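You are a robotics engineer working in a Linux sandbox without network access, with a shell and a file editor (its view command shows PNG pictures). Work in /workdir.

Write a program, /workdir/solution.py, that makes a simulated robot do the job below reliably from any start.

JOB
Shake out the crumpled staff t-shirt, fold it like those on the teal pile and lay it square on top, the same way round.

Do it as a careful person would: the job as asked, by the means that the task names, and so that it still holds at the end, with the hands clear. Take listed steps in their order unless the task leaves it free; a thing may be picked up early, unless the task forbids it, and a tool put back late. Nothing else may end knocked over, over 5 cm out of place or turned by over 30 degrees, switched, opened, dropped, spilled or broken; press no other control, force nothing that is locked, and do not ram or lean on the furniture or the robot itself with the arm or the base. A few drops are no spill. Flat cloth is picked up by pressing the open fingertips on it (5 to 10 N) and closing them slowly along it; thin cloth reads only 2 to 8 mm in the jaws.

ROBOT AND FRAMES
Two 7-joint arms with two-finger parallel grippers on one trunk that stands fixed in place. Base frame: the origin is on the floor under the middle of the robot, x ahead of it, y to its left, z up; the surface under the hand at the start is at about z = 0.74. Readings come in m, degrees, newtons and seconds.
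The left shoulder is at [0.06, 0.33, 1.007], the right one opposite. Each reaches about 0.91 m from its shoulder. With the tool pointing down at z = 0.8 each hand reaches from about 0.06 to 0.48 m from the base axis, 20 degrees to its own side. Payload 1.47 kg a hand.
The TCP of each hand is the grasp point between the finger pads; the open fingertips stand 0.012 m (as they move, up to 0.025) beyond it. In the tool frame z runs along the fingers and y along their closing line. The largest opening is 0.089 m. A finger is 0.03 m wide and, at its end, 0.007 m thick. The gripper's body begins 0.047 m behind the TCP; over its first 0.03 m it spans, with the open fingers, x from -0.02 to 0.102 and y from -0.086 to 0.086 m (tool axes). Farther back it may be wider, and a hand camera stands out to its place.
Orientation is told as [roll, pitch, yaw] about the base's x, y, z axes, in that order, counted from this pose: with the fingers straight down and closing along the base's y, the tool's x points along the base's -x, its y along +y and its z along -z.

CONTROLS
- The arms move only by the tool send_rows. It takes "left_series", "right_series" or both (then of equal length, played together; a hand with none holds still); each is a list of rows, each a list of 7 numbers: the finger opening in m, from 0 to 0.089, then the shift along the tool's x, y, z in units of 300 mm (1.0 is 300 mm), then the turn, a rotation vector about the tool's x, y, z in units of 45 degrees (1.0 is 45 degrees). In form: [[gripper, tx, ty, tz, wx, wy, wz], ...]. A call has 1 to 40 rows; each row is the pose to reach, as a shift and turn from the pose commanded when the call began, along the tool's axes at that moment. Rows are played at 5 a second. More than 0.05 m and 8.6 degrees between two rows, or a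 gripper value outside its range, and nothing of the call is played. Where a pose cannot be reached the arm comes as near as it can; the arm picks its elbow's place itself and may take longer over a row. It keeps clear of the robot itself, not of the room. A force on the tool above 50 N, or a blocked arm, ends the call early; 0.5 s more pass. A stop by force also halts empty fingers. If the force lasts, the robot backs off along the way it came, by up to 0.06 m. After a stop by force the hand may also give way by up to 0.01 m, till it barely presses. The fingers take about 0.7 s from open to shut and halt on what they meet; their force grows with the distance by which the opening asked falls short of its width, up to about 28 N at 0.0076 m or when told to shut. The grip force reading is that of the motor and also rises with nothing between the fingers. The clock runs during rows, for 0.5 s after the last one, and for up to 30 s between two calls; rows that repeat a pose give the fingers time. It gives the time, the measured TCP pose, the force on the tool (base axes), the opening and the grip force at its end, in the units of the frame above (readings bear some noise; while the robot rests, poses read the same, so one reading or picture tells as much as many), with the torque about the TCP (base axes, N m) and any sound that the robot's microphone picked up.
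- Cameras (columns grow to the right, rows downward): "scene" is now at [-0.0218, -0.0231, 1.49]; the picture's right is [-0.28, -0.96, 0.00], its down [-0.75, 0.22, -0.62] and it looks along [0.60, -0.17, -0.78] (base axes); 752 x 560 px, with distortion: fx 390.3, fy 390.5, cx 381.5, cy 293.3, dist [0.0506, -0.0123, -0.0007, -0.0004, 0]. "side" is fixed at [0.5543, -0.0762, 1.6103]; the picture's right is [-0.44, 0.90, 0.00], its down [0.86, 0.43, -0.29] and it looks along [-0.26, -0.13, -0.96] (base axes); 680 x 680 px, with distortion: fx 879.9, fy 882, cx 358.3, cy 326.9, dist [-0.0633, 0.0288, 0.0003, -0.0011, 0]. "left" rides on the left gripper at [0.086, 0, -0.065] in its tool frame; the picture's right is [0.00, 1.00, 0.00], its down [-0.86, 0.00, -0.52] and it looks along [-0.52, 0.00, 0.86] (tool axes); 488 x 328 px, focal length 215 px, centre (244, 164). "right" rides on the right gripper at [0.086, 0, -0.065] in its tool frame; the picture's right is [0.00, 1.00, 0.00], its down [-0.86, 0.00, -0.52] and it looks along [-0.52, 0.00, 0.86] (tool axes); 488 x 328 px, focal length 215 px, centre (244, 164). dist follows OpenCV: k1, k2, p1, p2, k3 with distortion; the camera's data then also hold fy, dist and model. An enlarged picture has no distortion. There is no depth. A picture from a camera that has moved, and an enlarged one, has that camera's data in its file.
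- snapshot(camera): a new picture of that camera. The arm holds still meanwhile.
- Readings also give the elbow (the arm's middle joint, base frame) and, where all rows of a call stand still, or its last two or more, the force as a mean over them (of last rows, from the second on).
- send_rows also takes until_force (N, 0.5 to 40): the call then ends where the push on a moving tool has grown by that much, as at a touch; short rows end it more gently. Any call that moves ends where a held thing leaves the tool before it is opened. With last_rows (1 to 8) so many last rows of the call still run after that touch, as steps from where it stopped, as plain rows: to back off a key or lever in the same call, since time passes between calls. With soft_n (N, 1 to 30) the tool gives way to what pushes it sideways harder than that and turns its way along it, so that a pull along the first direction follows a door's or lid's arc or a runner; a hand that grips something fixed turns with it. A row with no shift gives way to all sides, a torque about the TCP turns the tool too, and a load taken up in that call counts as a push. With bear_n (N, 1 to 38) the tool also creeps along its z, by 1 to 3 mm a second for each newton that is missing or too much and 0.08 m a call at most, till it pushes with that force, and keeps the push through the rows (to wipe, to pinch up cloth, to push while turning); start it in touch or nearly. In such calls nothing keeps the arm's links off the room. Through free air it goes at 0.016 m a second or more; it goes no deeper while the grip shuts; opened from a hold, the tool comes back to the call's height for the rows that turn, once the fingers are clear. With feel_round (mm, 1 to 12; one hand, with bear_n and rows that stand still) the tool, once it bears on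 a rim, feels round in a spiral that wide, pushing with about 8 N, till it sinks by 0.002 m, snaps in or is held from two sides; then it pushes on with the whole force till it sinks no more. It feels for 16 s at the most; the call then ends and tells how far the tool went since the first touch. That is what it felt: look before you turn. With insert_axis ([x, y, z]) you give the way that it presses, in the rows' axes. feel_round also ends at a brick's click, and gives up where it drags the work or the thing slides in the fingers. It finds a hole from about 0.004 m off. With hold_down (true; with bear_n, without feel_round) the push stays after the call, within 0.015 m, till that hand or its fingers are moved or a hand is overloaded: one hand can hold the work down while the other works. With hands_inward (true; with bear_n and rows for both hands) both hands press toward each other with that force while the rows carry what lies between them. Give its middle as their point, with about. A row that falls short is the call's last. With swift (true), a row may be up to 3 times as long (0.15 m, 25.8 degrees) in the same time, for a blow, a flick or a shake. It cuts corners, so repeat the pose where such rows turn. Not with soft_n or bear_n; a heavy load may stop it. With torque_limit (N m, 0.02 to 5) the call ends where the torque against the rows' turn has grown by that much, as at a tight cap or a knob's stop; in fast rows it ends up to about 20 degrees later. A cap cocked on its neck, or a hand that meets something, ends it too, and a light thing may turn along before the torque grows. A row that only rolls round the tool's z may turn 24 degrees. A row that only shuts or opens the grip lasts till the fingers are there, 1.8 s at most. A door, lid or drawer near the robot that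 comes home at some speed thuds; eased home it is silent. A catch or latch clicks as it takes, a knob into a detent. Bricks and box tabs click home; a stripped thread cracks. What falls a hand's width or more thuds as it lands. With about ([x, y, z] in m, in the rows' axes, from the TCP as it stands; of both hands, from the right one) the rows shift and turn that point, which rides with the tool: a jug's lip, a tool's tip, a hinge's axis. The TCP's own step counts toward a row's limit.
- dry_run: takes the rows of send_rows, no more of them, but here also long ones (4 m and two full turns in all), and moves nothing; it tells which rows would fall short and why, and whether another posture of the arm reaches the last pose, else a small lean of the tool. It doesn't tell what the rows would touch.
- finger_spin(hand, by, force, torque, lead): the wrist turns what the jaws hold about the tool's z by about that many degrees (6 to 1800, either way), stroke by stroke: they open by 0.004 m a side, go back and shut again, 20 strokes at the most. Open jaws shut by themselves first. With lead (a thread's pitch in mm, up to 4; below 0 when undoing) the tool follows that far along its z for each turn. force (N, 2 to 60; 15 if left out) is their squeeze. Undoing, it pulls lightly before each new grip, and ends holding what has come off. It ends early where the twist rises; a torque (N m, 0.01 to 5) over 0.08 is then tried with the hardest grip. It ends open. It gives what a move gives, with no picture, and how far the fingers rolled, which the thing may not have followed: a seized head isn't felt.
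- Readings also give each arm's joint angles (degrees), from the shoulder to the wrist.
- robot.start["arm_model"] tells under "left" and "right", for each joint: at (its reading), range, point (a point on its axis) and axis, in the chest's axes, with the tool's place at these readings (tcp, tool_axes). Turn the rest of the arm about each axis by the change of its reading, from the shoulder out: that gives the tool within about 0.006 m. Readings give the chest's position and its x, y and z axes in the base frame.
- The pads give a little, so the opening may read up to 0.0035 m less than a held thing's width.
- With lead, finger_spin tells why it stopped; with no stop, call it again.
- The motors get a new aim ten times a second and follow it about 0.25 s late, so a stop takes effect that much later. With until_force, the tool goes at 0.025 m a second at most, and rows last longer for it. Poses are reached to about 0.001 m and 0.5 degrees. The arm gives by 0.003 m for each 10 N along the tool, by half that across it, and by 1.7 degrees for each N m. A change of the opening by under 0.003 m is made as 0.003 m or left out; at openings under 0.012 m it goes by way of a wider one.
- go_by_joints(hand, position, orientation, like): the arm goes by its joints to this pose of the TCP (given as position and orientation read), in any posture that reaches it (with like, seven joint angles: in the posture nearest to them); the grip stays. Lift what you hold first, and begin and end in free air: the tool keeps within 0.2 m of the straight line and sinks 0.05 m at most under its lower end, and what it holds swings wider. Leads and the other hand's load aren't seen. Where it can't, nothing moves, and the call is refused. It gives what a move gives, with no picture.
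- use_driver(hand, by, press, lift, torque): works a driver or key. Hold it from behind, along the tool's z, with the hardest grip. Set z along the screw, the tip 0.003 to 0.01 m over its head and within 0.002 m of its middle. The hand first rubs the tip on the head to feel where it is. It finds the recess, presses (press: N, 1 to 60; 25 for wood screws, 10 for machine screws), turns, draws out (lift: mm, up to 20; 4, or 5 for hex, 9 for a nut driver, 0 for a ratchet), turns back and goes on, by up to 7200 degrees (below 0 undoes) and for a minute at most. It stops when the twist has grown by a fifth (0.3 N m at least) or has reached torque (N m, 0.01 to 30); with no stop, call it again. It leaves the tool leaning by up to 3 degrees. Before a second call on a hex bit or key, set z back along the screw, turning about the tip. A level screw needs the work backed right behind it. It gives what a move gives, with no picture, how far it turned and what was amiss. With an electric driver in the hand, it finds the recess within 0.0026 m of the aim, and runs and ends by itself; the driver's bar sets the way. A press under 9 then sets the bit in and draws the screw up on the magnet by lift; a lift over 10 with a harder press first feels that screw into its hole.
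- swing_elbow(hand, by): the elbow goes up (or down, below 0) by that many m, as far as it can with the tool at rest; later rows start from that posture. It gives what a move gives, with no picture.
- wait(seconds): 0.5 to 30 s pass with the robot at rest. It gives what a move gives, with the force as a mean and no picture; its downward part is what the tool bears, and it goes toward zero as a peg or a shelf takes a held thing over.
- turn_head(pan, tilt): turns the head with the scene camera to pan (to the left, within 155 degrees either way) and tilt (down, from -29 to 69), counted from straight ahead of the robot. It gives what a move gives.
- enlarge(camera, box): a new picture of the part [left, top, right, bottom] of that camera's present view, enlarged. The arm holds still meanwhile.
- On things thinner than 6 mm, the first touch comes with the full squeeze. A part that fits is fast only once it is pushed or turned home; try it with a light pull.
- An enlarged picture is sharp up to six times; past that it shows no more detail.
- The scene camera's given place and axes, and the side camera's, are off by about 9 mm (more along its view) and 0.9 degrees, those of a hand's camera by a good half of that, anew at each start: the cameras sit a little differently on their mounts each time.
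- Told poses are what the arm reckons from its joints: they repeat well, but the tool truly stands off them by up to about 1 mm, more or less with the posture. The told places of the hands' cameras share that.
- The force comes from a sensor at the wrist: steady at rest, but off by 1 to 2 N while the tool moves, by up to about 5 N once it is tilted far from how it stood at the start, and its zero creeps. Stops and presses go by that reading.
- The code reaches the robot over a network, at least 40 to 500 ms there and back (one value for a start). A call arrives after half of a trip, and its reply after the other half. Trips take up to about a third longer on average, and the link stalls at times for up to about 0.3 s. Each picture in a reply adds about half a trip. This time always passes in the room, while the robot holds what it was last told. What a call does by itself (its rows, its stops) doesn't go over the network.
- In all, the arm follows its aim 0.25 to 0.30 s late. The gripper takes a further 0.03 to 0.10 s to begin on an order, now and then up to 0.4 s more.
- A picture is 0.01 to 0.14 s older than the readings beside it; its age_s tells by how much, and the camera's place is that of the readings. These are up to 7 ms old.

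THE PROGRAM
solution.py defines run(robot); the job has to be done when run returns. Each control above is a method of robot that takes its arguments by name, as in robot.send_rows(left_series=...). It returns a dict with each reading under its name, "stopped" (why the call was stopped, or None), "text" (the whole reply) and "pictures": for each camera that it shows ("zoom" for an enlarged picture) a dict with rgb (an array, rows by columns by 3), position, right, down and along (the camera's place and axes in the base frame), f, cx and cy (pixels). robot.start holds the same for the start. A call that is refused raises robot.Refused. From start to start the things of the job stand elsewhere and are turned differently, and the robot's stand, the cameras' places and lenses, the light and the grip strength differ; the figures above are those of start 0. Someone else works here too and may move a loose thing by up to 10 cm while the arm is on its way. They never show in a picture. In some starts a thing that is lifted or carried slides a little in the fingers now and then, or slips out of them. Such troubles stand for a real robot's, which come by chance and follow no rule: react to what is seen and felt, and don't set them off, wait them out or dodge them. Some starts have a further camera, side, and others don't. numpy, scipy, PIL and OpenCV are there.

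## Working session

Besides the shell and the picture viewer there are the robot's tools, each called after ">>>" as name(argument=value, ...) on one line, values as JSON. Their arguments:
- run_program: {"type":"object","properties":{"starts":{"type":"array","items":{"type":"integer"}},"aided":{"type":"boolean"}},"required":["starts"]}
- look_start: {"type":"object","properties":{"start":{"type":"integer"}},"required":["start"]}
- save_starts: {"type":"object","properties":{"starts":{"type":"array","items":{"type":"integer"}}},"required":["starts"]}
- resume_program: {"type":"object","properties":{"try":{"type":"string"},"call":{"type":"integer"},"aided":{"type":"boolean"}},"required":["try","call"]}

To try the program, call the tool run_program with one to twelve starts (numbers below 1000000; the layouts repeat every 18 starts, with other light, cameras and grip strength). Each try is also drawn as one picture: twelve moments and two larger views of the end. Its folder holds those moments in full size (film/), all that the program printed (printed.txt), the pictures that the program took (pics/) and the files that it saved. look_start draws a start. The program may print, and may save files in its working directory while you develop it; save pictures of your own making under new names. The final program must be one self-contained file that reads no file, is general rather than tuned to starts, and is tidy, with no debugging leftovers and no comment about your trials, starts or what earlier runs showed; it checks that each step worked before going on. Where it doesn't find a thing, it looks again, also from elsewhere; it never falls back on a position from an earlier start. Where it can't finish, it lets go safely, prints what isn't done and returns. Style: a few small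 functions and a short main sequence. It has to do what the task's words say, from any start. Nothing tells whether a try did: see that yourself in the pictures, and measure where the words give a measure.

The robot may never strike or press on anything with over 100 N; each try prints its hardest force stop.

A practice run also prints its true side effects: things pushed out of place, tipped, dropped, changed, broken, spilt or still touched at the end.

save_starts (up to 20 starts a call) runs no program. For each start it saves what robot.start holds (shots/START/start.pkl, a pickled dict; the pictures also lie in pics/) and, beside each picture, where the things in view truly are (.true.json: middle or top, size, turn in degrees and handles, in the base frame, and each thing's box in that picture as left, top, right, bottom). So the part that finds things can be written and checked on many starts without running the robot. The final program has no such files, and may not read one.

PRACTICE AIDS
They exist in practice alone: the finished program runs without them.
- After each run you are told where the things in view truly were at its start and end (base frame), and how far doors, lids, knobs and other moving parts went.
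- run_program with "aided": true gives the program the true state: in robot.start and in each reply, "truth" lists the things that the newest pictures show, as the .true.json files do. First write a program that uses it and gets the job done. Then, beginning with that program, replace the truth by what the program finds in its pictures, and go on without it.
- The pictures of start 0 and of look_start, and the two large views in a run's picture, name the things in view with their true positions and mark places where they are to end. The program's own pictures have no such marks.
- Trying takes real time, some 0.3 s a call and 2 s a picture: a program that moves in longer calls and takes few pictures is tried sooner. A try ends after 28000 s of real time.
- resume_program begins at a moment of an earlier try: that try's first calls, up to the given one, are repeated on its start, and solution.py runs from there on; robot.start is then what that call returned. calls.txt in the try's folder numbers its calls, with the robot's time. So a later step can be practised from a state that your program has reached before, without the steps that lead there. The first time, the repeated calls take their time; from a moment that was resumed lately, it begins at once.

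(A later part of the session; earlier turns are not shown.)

View /workdir/dev/m.png

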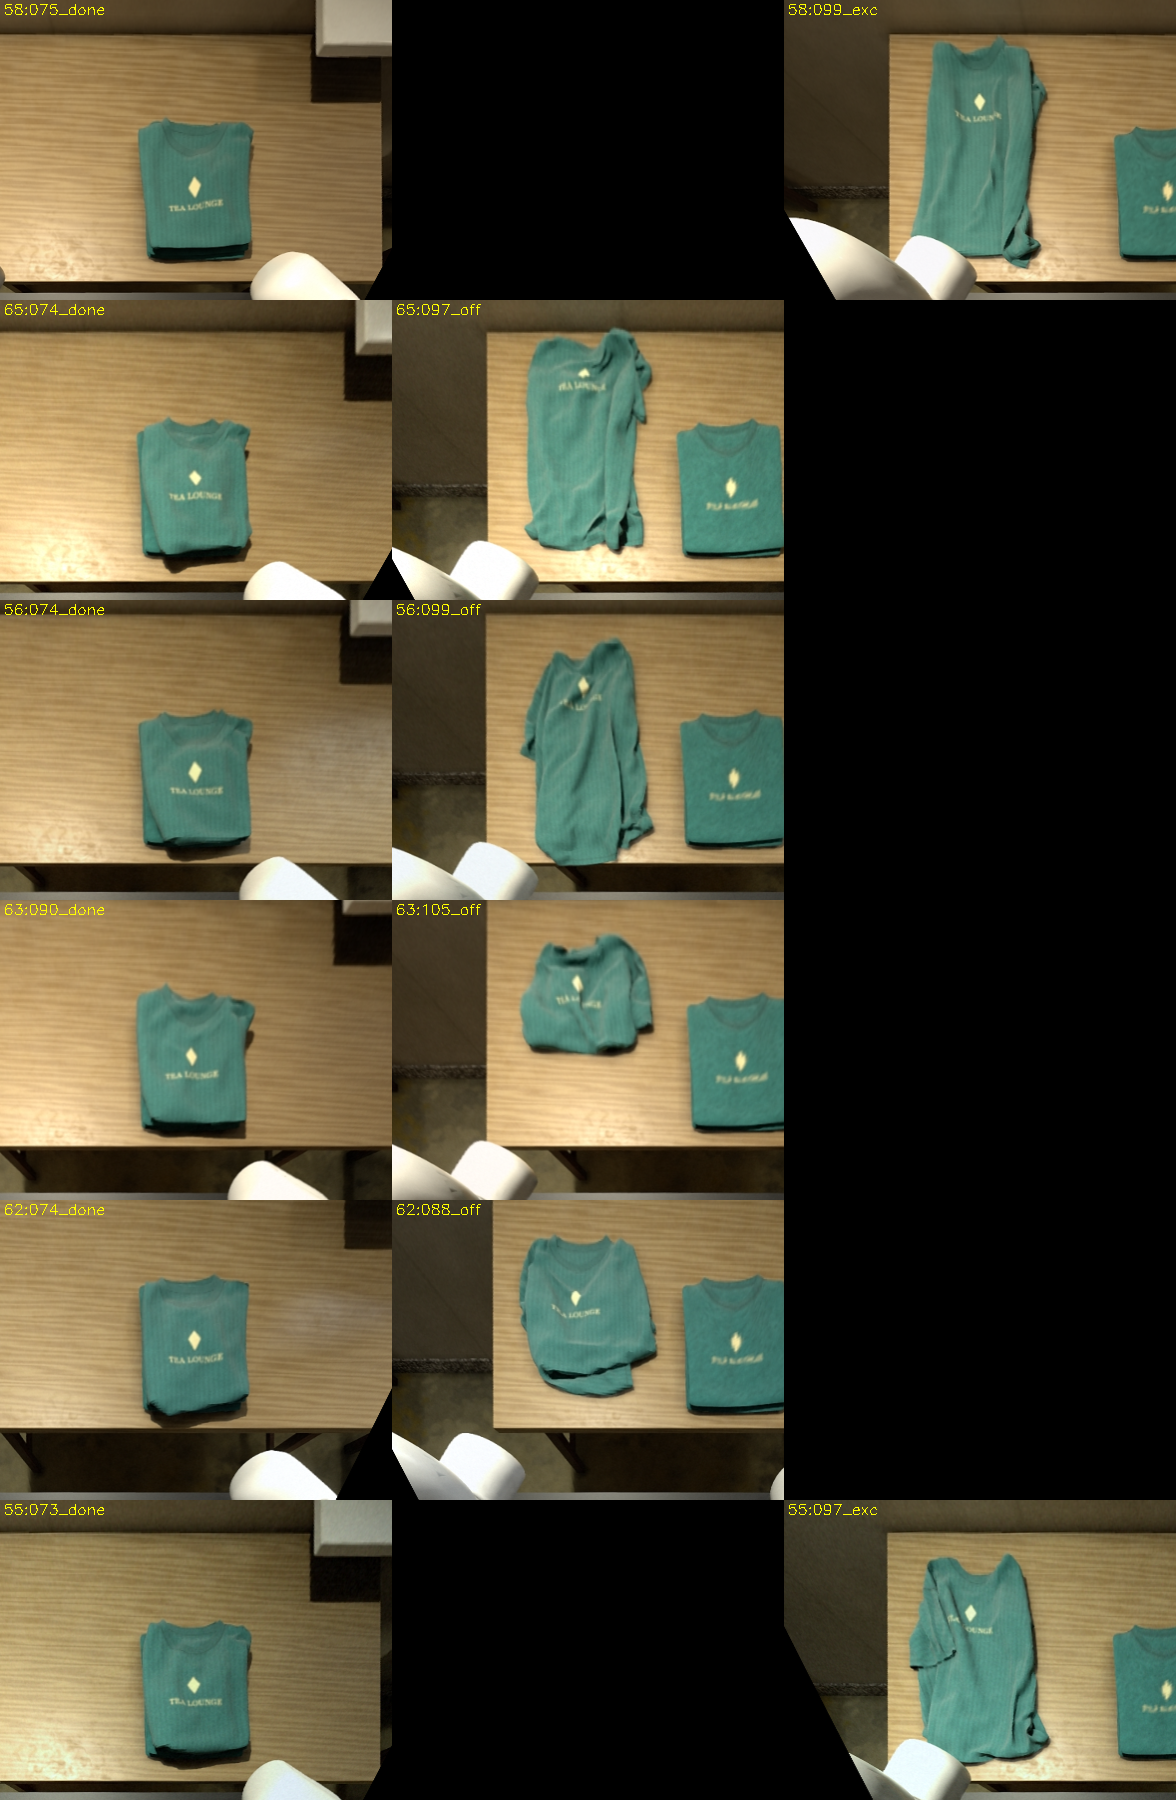

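View /workdir/runs/013_start59/film.png

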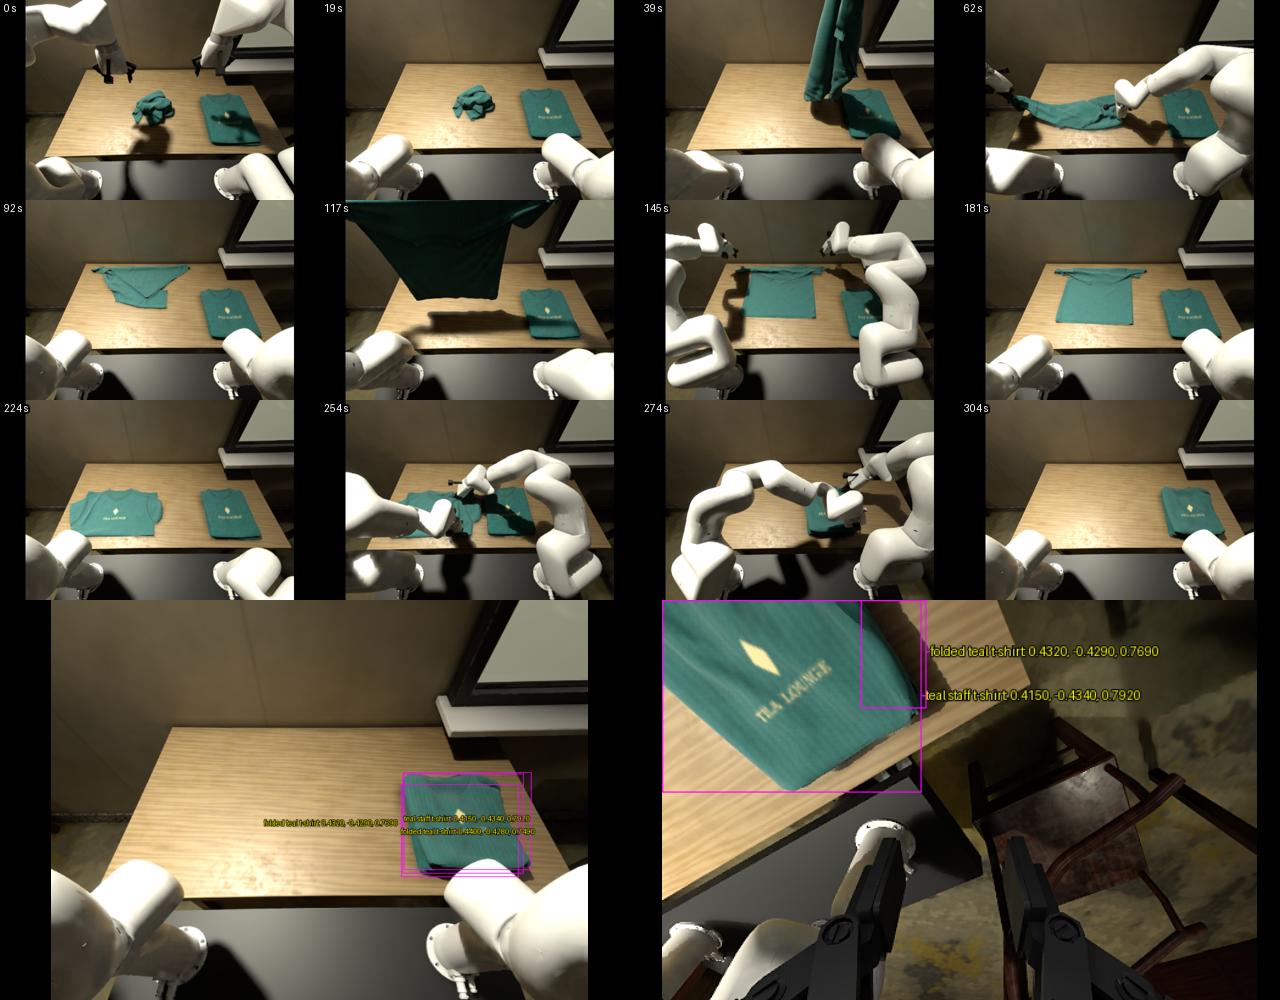

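```bash
cd /workdir && python3 dev/kv.py 013 "[59,57,55,70]" lay:0,lay:1,lay:2 "res=0.002,w=0.9,x0=0.25,x1=0.92"
```

```text
(no output)
```

View /workdir/dev/m.png

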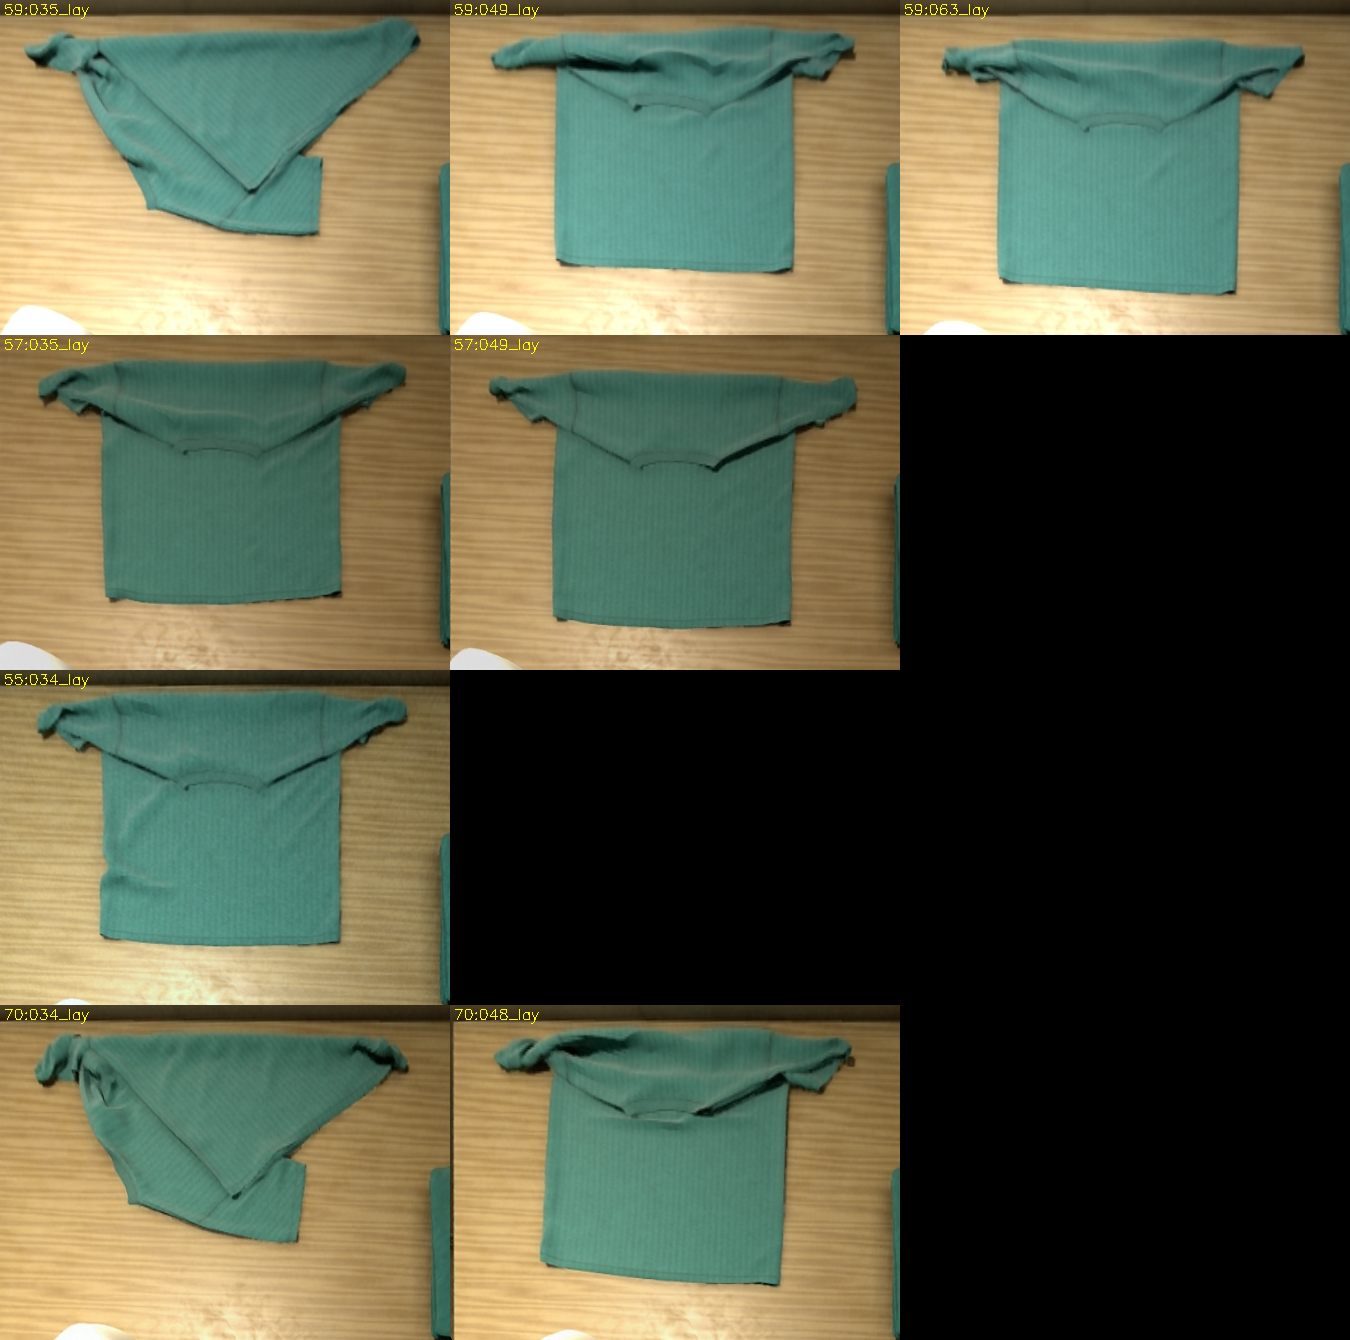

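```bash
cd /workdir && wc -l dev/*.py && cat dev/head.py dev/see.py
```

```text
    24 dev/dbg.py
    17 dev/e1.py
    43 dev/e2.py
    62 dev/e3.py
    72 dev/e4.py
    10 dev/e5.py
    16 dev/e6.py
    15 dev/e7.py
    16 dev/e8.py
    18 dev/e9.py
    28 dev/fake.py
    33 dev/fake2.py
    13 dev/fin.py
    28 dev/geo.py
    11 dev/head.py
    18 dev/hf.py
    28 dev/k1.py
    26 dev/kv.py
    16 dev/lib.py
    62 dev/lib0.py
   116 dev/lib1.py
    14 dev/mont.py
   161 dev/rig.py
   122 dev/rig_old.py
   188 dev/see.py
   126 dev/see_old.py
   269 dev/steps.py
   256 dev/steps12.py
   216 dev/steps5.py
   231 dev/steps6.py
    26 dev/t1.py
    14 dev/tops.py
  2295 total
import cv2
import numpy as np
from scipy import interpolate, ndimage, optimize
from scipy.spatial.transform import Rotation as Rot, Slerp

HANDS = ("left", "right")
SIDE = {"left": 1, "right": -1}
SHOULDER = {hand: np.array([0.06, 0.33 * SIDE[hand], 1.007]) for hand in HANDS}
DOWN = Rot.from_matrix(np.diag([-1.0, 1.0, -1.0]))
ARM_LENGTH, WRIST_OFFSET, WRIST_LENGTH, FINGERTIP = 0.635, 0.076, 0.247, 0.024
TABLE_Z = 0.74

# ---------------------------------------------------------------- seeing
CELL = 0.002
MAP_X, MAP_Y = np.meshgrid(np.arange(0.1, 1.15, CELL), np.arange(-0.95, 0.95, CELL), indexing="ij")
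HALF_OUTLINE = np.array([(0, 0.017), (0.04, 0.013), (0.076, 0.0), (0.096, 0.023), (0.203, 0.061),
                         (0.367, 0.178), (0.285, 0.305), (0.239, 0.284), (0.239, 0.695)])


def project(pic, points):
    d = np.asarray(points) - pic["position"]
    depth = np.maximum(d @ pic["along"], 1e-3)
    x, y = d @ pic["right"] / depth, d @ pic["down"] / depth
    if pic.get("dist") is not None:
        k1, k2, p1, p2, k3 = pic["dist"]
        r2 = np.minimum(x * x + y * y, 3)
        k = 1 + r2 * (k1 + r2 * (k2 + r2 * k3))
        x, y = x * k + 2 * p1 * x * y + p2 * (r2 + 2 * x * x), y * k + 2 * p2 * x * y + p1 * (r2 + 2 * y * y)
    return np.stack([pic["f"] * x + pic["cx"], pic.get("fy", pic["f"]) * y + pic["cy"]], -1)


def corrected(pic, error):
    axes = np.stack([pic["right"], pic["down"], pic["along"]], 1)
    right, down, along = (axes @ Rot.from_rotvec(error[3:]).as_matrix()).T
    return dict(pic, position=pic["position"] + axes @ error[:3], right=right, down=down, along=along)


def top_view(pic, z):
    uv = project(pic, np.stack([MAP_X, MAP_Y, np.full_like(MAP_X, z)], -1)).astype(np.float32)
    return cv2.remap(np.ascontiguousarray(pic["rgb"]), uv, None, cv2.INTER_LINEAR).astype(np.float32)


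def tint(rgb):
    rgb = cv2.GaussianBlur(rgb.astype(np.float32), (0, 0), 0.8)
    return (rgb[..., 1] - rgb[..., 0]) / (rgb[..., 1] + rgb[..., 0] + 20)


def places(mask):
    return np.stack([MAP_X[mask], MAP_Y[mask]], 1)


def sample(image, points):
    points = np.asarray(points)
    index = [(points[..., 0] - MAP_X[0, 0]) / CELL, (points[..., 1] - MAP_Y[0, 0]) / CELL]
    return ndimage.map_coordinates(image, np.reshape(index, (2, -1)), float, order=1, mode="nearest").reshape(points.shape[:-1])


def signed_distance(mask):
    return (ndimage.distance_transform_edt(~mask) - ndimage.distance_transform_edt(mask) + mask - 0.5) * CELL


def blobs(mask, least):
    labels, n = ndimage.label(ndimage.binary_opening(mask, iterations=1))
    sizes = np.bincount(labels.ravel())[1:] * CELL ** 2
    return [ndimage.binary_fill_holes(labels == i + 1) for i in np.argsort(-sizes) if sizes[i] > least]


def unit(degrees):
    return np.stack([np.cos(np.radians(degrees)), np.sin(np.radians(degrees))], -1)


def heading(v):
    return np.degrees(np.arctan2(v[1], v[0]))


def on_table(frame, uv):
    """frame = (x, y, heading of v); u points 90 degrees to the left of v."""
    frame, uv = np.asarray(frame), np.asarray(uv, float)
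    return frame[..., :2] + uv[..., :1] * unit(frame[..., 2] + 90) + uv[..., 1:] * unit(frame[..., 2])


def in_frame(frame, points):
    return (points - frame[:2]) @ np.stack([unit(frame[2] + 90), unit(frame[2])], 1)


def outline():
    """Points round the flat shirt, 5 mm apart, and their outward normals."""
    corners = np.vstack([HALF_OUTLINE, HALF_OUTLINE[::-1] * (-1, 1)])
    points, normals = [], []
    for a, b in zip(corners, corners[1:]):
        length = np.linalg.norm(b - a)
        for share in np.arange(0.0025, length, 0.005) / length:
            points.append(a + share * (b - a))
            normals.append(unit(heading(b - a) - 90))
    return np.array(points), np.array(normals)


EDGE, NORMAL = outline()
U, V = EDGE.T


def edge_gaps(distance, frames, part):
    """How far each point of a part of the outline lies from a like-facing edge of the cloth."""
    frames = np.asarray(frames)[..., None, :]
    on, inside, outside = (sample(distance, on_table(frames, EDGE[part] + out * NORMAL[part])) - out for out in (0, -0.02, 0.02))
    return abs(on) + 0.3 * np.maximum(inside, 0) + 0.3 * np.maximum(-outside, 0)


def refine(distance, frame, part):
    def miss(step):
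        return np.r_[np.minimum(edge_gaps(distance, frame + step * (1, 1, 100), part), 0.025), 0.1 * step]
    def slope(step):
        return np.stack([miss(step + e) - miss(step - e) for e in 0.0005 * np.eye(3)], 1) / 0.001
    fit = optimize.least_squares(miss, np.zeros(3), slope, loss="cauchy", f_scale=0.005, x_scale=0.01, max_nfev=20)
    return frame + fit.x * (1, 1, 100)


def fit_part(mask, anchor, part, headings):
    """The frame, with a point of the outline on the cloth's edge, in which a part of the outline fits best."""
    distance = signed_distance(mask)
    rim = places(mask & ~ndimage.binary_erosion(mask))
    rim = rim[np.unique(np.round(rim / 0.008), axis=0, return_index=True)[1]]
    frames = np.array([(*(point - anchor * unit(turn)), turn) for point in rim for turn in headings])
    rough = np.minimum(edge_gaps(distance, frames, np.flatnonzero(part)[::4]), 0.02).mean(1)
    fits = [refine(distance, frame, part) for frame in frames[np.argsort(rough)[:30]]]
    gaps = np.minimum(edge_gaps(distance, fits, part), 0.03).mean(1)
    return fits[np.argmin(gaps)], gaps.min()


def run_of(mask, start, direction):
    """How far a mask reaches from a point in a direction."""
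    steps = np.arange(0, 0.7, 0.0005)
    return steps[np.argmin(sample(mask, start + steps[:, None] * unit(direction)) > 0.5)]


def table_edges(pic, inside):
    """Near, far and left edge of the table top round a point on it."""
    view = top_view(pic, TABLE_Z)
    bare = ndimage.binary_erosion(tint(view) < 0.04, iterations=5) & view.any(2)
    light = np.where(bare, np.log(view.sum(2) + 30), np.nan)
    i, j = ((inside - (MAP_X[0, 0], MAP_Y[0, 0])) / CELL).astype(int)

    def run_length(strip):
        fall = np.ma.median(np.ma.masked_invalid(strip[:-6] - strip[6:]), axis=1).filled(0)
        return CELL * (np.argmax(fall > 0.5 * fall.max()) + 5)
    across = light[:, j - 150:j + 150]
    near, far = inside[0] - run_length(across[i::-1]), inside[0] + run_length(across[i:])
    along = light[(MAP_X[:, 0] > near + 0.1) & (MAP_X[:, 0] < far - 0.1), j:]
    return near, far, inside[1] + run_length(along.T)


def side_of(mask, middle, direction, half):
    """Distance from a point to the straight side of a mask that faces a direction, and the way it truly faces."""
    across = np.linspace(-half, half, 16)
    reach = np.array([run_of(mask, middle + offset * unit(direction + 90), direction) for offset in across])
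    return np.median(reach), direction - np.degrees(np.arctan(np.median(reach[8:] - reach[:8]) / (across[8] - across[0])))


def pile_top(pic, z, frame, size=None):
    """Frame (v toward the robot) and size of the pile's top. With the size known, its left side may be covered."""
    mask = ndimage.binary_fill_holes(tint(top_view(pic, z)) > 0.06)
    shrink = (pic["position"][2] - z) / (pic["position"][2] - TABLE_Z)
    for _ in range(3):
        sides = [side_of(mask, frame[:2], frame[2] + turn, half) for turn, half in ((-90, 0.12), (90, 0.12), (180, 0.09), (0, 0.09))]
        edges = np.array([-1, 1, -1, 1]) * [reach for reach, _ in sides]
        foot = (edges - (1 - shrink) * in_frame(frame, pic["position"][:2]).repeat(2)) / shrink
        left, right, far, near = np.where(abs(foot) < abs(edges), foot, edges)
        left = left if size is None else right - size[0]
        frame = np.r_[on_table(frame, ((left + right) / 2, (far + near) / 2)), sides[1][1] - 90]
    return frame, np.array([right - left, near - far])


def finger_offset(pic, tcp, axes, opening):
    """Where the fingertips are seen in an enlarged picture, less where they should be, in pixels; and how clearly."""
    tip = 0.012 - 0.042 + np.sqrt(0.055 ** 2 - (opening / 2 - 0.009) ** 2) - 0.001
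    grey = np.log(cv2.GaussianBlur(pic["rgb"].astype(np.float32).mean(2), (0, 0), 1) + 25)
    shapes = []
    for length in (0.02, 0.035):
        shape = np.zeros(grey.shape, np.uint8)
        for side in (1, -1):
            box = [(x, side * (opening / 2 + y), tip - z) for x in (-0.015, 0.015) for y in (0, 0.007) for z in (0, length)]
            cv2.fillConvexPoly(shape, cv2.convexHull(np.round(project(pic, tcp + box @ axes.T)).astype(np.int32)), 1)
        shapes.append(shape)
    disc = cv2.getStructuringElement(cv2.MORPH_ELLIPSE, (11, 11))
    outside = (cv2.dilate(shapes[0], disc) > shapes[1]).astype(np.float32)
    inside = (shapes[0] > cv2.erode(shapes[1], disc)).astype(np.float32)
    x, y, w, h = cv2.boundingRect((outside + inside).astype(np.uint8))
    kernel = (outside / outside.sum() - inside / inside.sum())[y:y + h, x:x + w]
    _, contrast, _, at = cv2.minMaxLoc(cv2.matchTemplate(grey, kernel, cv2.TM_CCORR))
    return np.subtract(at, (x, y)), contrast


def camera_error(sightings):
    """Shift and turn of the head camera on its mount, from (picture, point, pixel) triples."""
    def miss(error):
        off = [(project(corrected(pic, error), point) - pixel) / pic["f"] / 0.0015 for pic, point, pixel in sightings]
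        return np.r_[np.ravel(off), error / [0.009, 0.009, 0.015, 0.016, 0.016, 0.016]]
    fit = optimize.least_squares(miss, np.zeros(6), loss="soft_l1", x_scale=0.01)
    return fit.x, abs(fit.fun[:-6]).max()
```

```bash
cd /workdir && cat dev/rig.py
```

```text
# ---------------------------------------------------------------- moving
class Setback(Exception):
    """A step did not work; the shirt has to be looked at afresh."""


def bearing(hand, point):
    return heading(np.asarray(point)[:2] - SHOULDER[hand][:2])


def lean_for(hand, tip, fingers=(0, 0, -1)):
    """Least outward lean of the fingers with which the arm reaches a fingertip point, and how far it then falls short."""
    leans = Rot.from_rotvec(np.outer(np.radians(np.arange(0, 130, 0.25)), [*unit(bearing(hand, tip) - 90), 0]))
    z = leans.apply(fingers)
    to_shoulder = SHOULDER[hand] - (tip - (WRIST_LENGTH + FINGERTIP) * z)
    along = (to_shoulder * z).sum(1)
    stretch = np.hypot(along, np.linalg.norm(to_shoulder - along[:, None] * z, axis=1) - WRIST_OFFSET)
    limit = max(np.interp(tip[2], [0.8, 1.1], [ARM_LENGTH, ARM_LENGTH - 0.045]), stretch.min() + 0.012)
    best = np.argmax(stretch <= limit)
    return leans[best], stretch[best] - ARM_LENGTH


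def lean_aside(hand, point, forward=0):
    """Least sideways lean of the fingers with which the arm reaches a point on the table."""
    for aside in np.arange(0, 46, 3) * np.sign(point[1] - SHOULDER[hand][1]):
        fingers = Rot.from_rotvec([aside, -forward, 0], degrees=True).apply([0, 0, -1])
        if lean_for(hand, np.r_[point, TABLE_Z], fingers)[0].magnitude() < 0.02:
            break
    return aside


def tool_pose(hand, state):
    axes = Rot.from_rotvec([state[6], -state[5], 0], degrees=True) * Rot.from_euler("z", state[3], degrees=True) * DOWN
    axes = lean_for(hand, state[:3], axes.apply([0, 0, 1]))[0] * axes
    return state[:3] - axes.apply([0, 0, FINGERTIP]), axes


class Rig:
    """The robot, steered by a state (fingertip x, y, z, yaw, opening, lean to x, lean to y) for each hand."""

    def __init__(self, robot):
        self.robot, self.reading = robot, robot.start
        self.state = {}
        self.camera_error = np.zeros(6)

    def call(self, name, **arguments):
        reply = getattr(self.robot, name)(**arguments)
        if "left_position" in reply:
            self.reading = reply
        return reply

    def pose(self, hand):
        turn = Rot.from_euler("xyz", self.reading[hand + "_orientation"], degrees=True)
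        return np.array(self.reading[hand + "_position"]), turn * DOWN

    def tip(self, hand):
        tcp, axes = self.pose(hand)
        return tcp + axes.apply([0, 0, FINGERTIP])

    def span(self):
        return np.linalg.norm(self.tip("left") - self.tip("right"))

    def play(self, paths, **options):
        """Send absolute poses (tcp, axes, opening); True if a touch that was asked for ended them."""
        for first in range(0, len(next(iter(paths.values()))), 40):
            series = {}
            for hand, path in paths.items():
                origin, axes = self.pose(hand)
                series[hand + "_series"] = [
                    [float(opening), *(axes.inv().apply(tcp - origin) / 0.3).tolist(),
                     *((axes.inv() * turn).as_rotvec() / (np.pi / 4)).tolist()]
                    for tcp, turn, opening in path[first:first + 40]]
            stopped = self.call("send_rows", **series, **options)["stopped"]
            for hand, path in paths.items():
                goal, _, opening = path[first:first + 40][-1]
                if opening == 0 and self.reading[hand + "_opening"] < 0.001:
                    stopped = f"the {hand} hand holds no cloth"
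                elif not stopped and "bear_n" not in options and np.linalg.norm(self.pose(hand)[0] - goal) > 0.025:
                    stopped = f"the {hand} hand fell short"
            if stopped:
                for hand in paths:
                    self.state[hand][:3] = self.tip(hand)
                if "until_force" not in options or "as was asked" not in stopped:
                    raise Setback(stopped)
                return True
        return False

    def move(self, ways, step=0.046, hold=0, **options):
        """Go through waypoints in straight lines, the hands in step. None or a short waypoint keeps a value."""
        paths = {hand: [(*self.pose(hand), self.state[hand][4])] for hand in ways}
        for leg, length in enumerate(np.broadcast_to(step, max(map(len, ways.values())))):
            ends = {}
            for hand, way in ways.items():
                goal = list(way[min(leg, len(way) - 1)]) + [None] * 7
                ends[hand] = np.array([old if new is None else new for old, new in zip(self.state[hand], goal)])
            rows = self.rows_between(ends, {hand: path[-1] for hand, path in paths.items()}, length, options.get("swift"))
            for hand in ways:
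                paths[hand] += rows[hand]
            self.state.update(ends)
        return self.play({hand: path[1:] + path[-1:] * hold for hand, path in paths.items()}, **options)

    def rows_between(self, ends, firsts, step, swift):
        """Poses from the present states to the ends, spaced evenly within the limits of a row."""
        share = np.linspace(0, 1, 41)
        curves, effort = {}, np.full(40, 1e-6)
        for hand, end in ends.items():
            states = np.linspace(self.state[hand], end, 41)
            poses = [firsts[hand][:2]] + [tool_pose(hand, state) for state in states[1:]]
            tcps, turns = np.array([p[0] for p in poses]), Rot.concatenate([p[1] for p in poses])
            curves[hand] = interpolate.interp1d(share, np.c_[tcps, states[:, 4]], axis=0), Slerp(share, turns)
            effort = np.max([effort, np.linalg.norm(np.diff(tcps, axis=0), axis=1) / step,
                             (turns[:-1].inv() * turns[1:]).magnitude() / np.radians(23 if swift else 7.8)], 0)
        total = np.r_[0, np.cumsum(effort)]
        at = np.interp(np.linspace(0, total[-1], int(np.ceil(total[-1])) + 1)[1:], total, share)
        return {hand: [(line(t)[:3], turn(t), np.clip(line(t)[3], 0, 0.089)) for t in at]
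                for hand, (line, turn) in curves.items()}

    def grip(self, hands, openings, sweep=None, **options):
        """Work the fingers; with sweep, each hand moves along it so that one finger stays in place."""
        paths, each = {}, openings
        for hand in hands:
            openings = each[hand] if isinstance(each, dict) else each
            (tcp, axes), shift = self.pose(hand), np.r_[sweep[hand], 0] if sweep else 0
            paths[hand] = [(tcp + shift * (openings[0] - opening) / 2, axes, opening) for opening in openings]
            self.state[hand][4] = openings[-1]
        self.play(paths, **options)
        for hand in hands:
            self.state[hand][:3] = self.tip(hand)

    def by_joints(self, hand, position, orientation, yaw):
        """Go to a pose in the posture with the elbow upright."""
        side, turn = SIDE[hand], bearing(hand, position)
        self.call("go_by_joints", hand=hand, position=position, orientation=orientation,
                  like=[-side * turn, -33, 0, 125, 0, 90, side * (yaw - 180 - turn)])

    def home(self):
        for hand, side in SIDE.items():
            self.by_joints(hand, [0.35, 0.45 * side, 1.1], [0, 0, 180], 180)
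            self.state[hand] = np.array([*self.tip(hand), 180, 0.089, 0, 0])

    def untwist(self, hands):
        for hand in hands:
            if abs(self.reading[hand + "_joint angles"][2]) > 20:
                try:
                    self.by_joints(hand, self.reading[hand + "_position"], self.reading[hand + "_orientation"], self.state[hand][3])
                except self.robot.Refused:
                    log("untwist refused", hand)

    def park(self, hands=HANDS):
        self.move({hand: [(None, None, max(self.state[hand][2], 0.88)),
                          (max(self.state[hand][0], 0.35), None, max(self.state[hand][2], 0.92)),
                          (0.22, 0.6 * SIDE[hand], 1.08, 180 + 30 * SIDE[hand], 0.05, 0, 0)] for hand in hands})
        self.untwist(hands)

    def look(self):
        return corrected(self.call("snapshot", camera="scene")["pictures"]["scene"], self.camera_error)

    def zoom(self, pic, point, half_width):
        u, v = project(pic, point)
        box = [int(u - half_width), int(v - 0.75 * half_width), int(u + half_width), int(v + 0.75 * half_width)]
        return self.call("enlarge", camera="scene", box=box)["pictures"]["zoom"]
```

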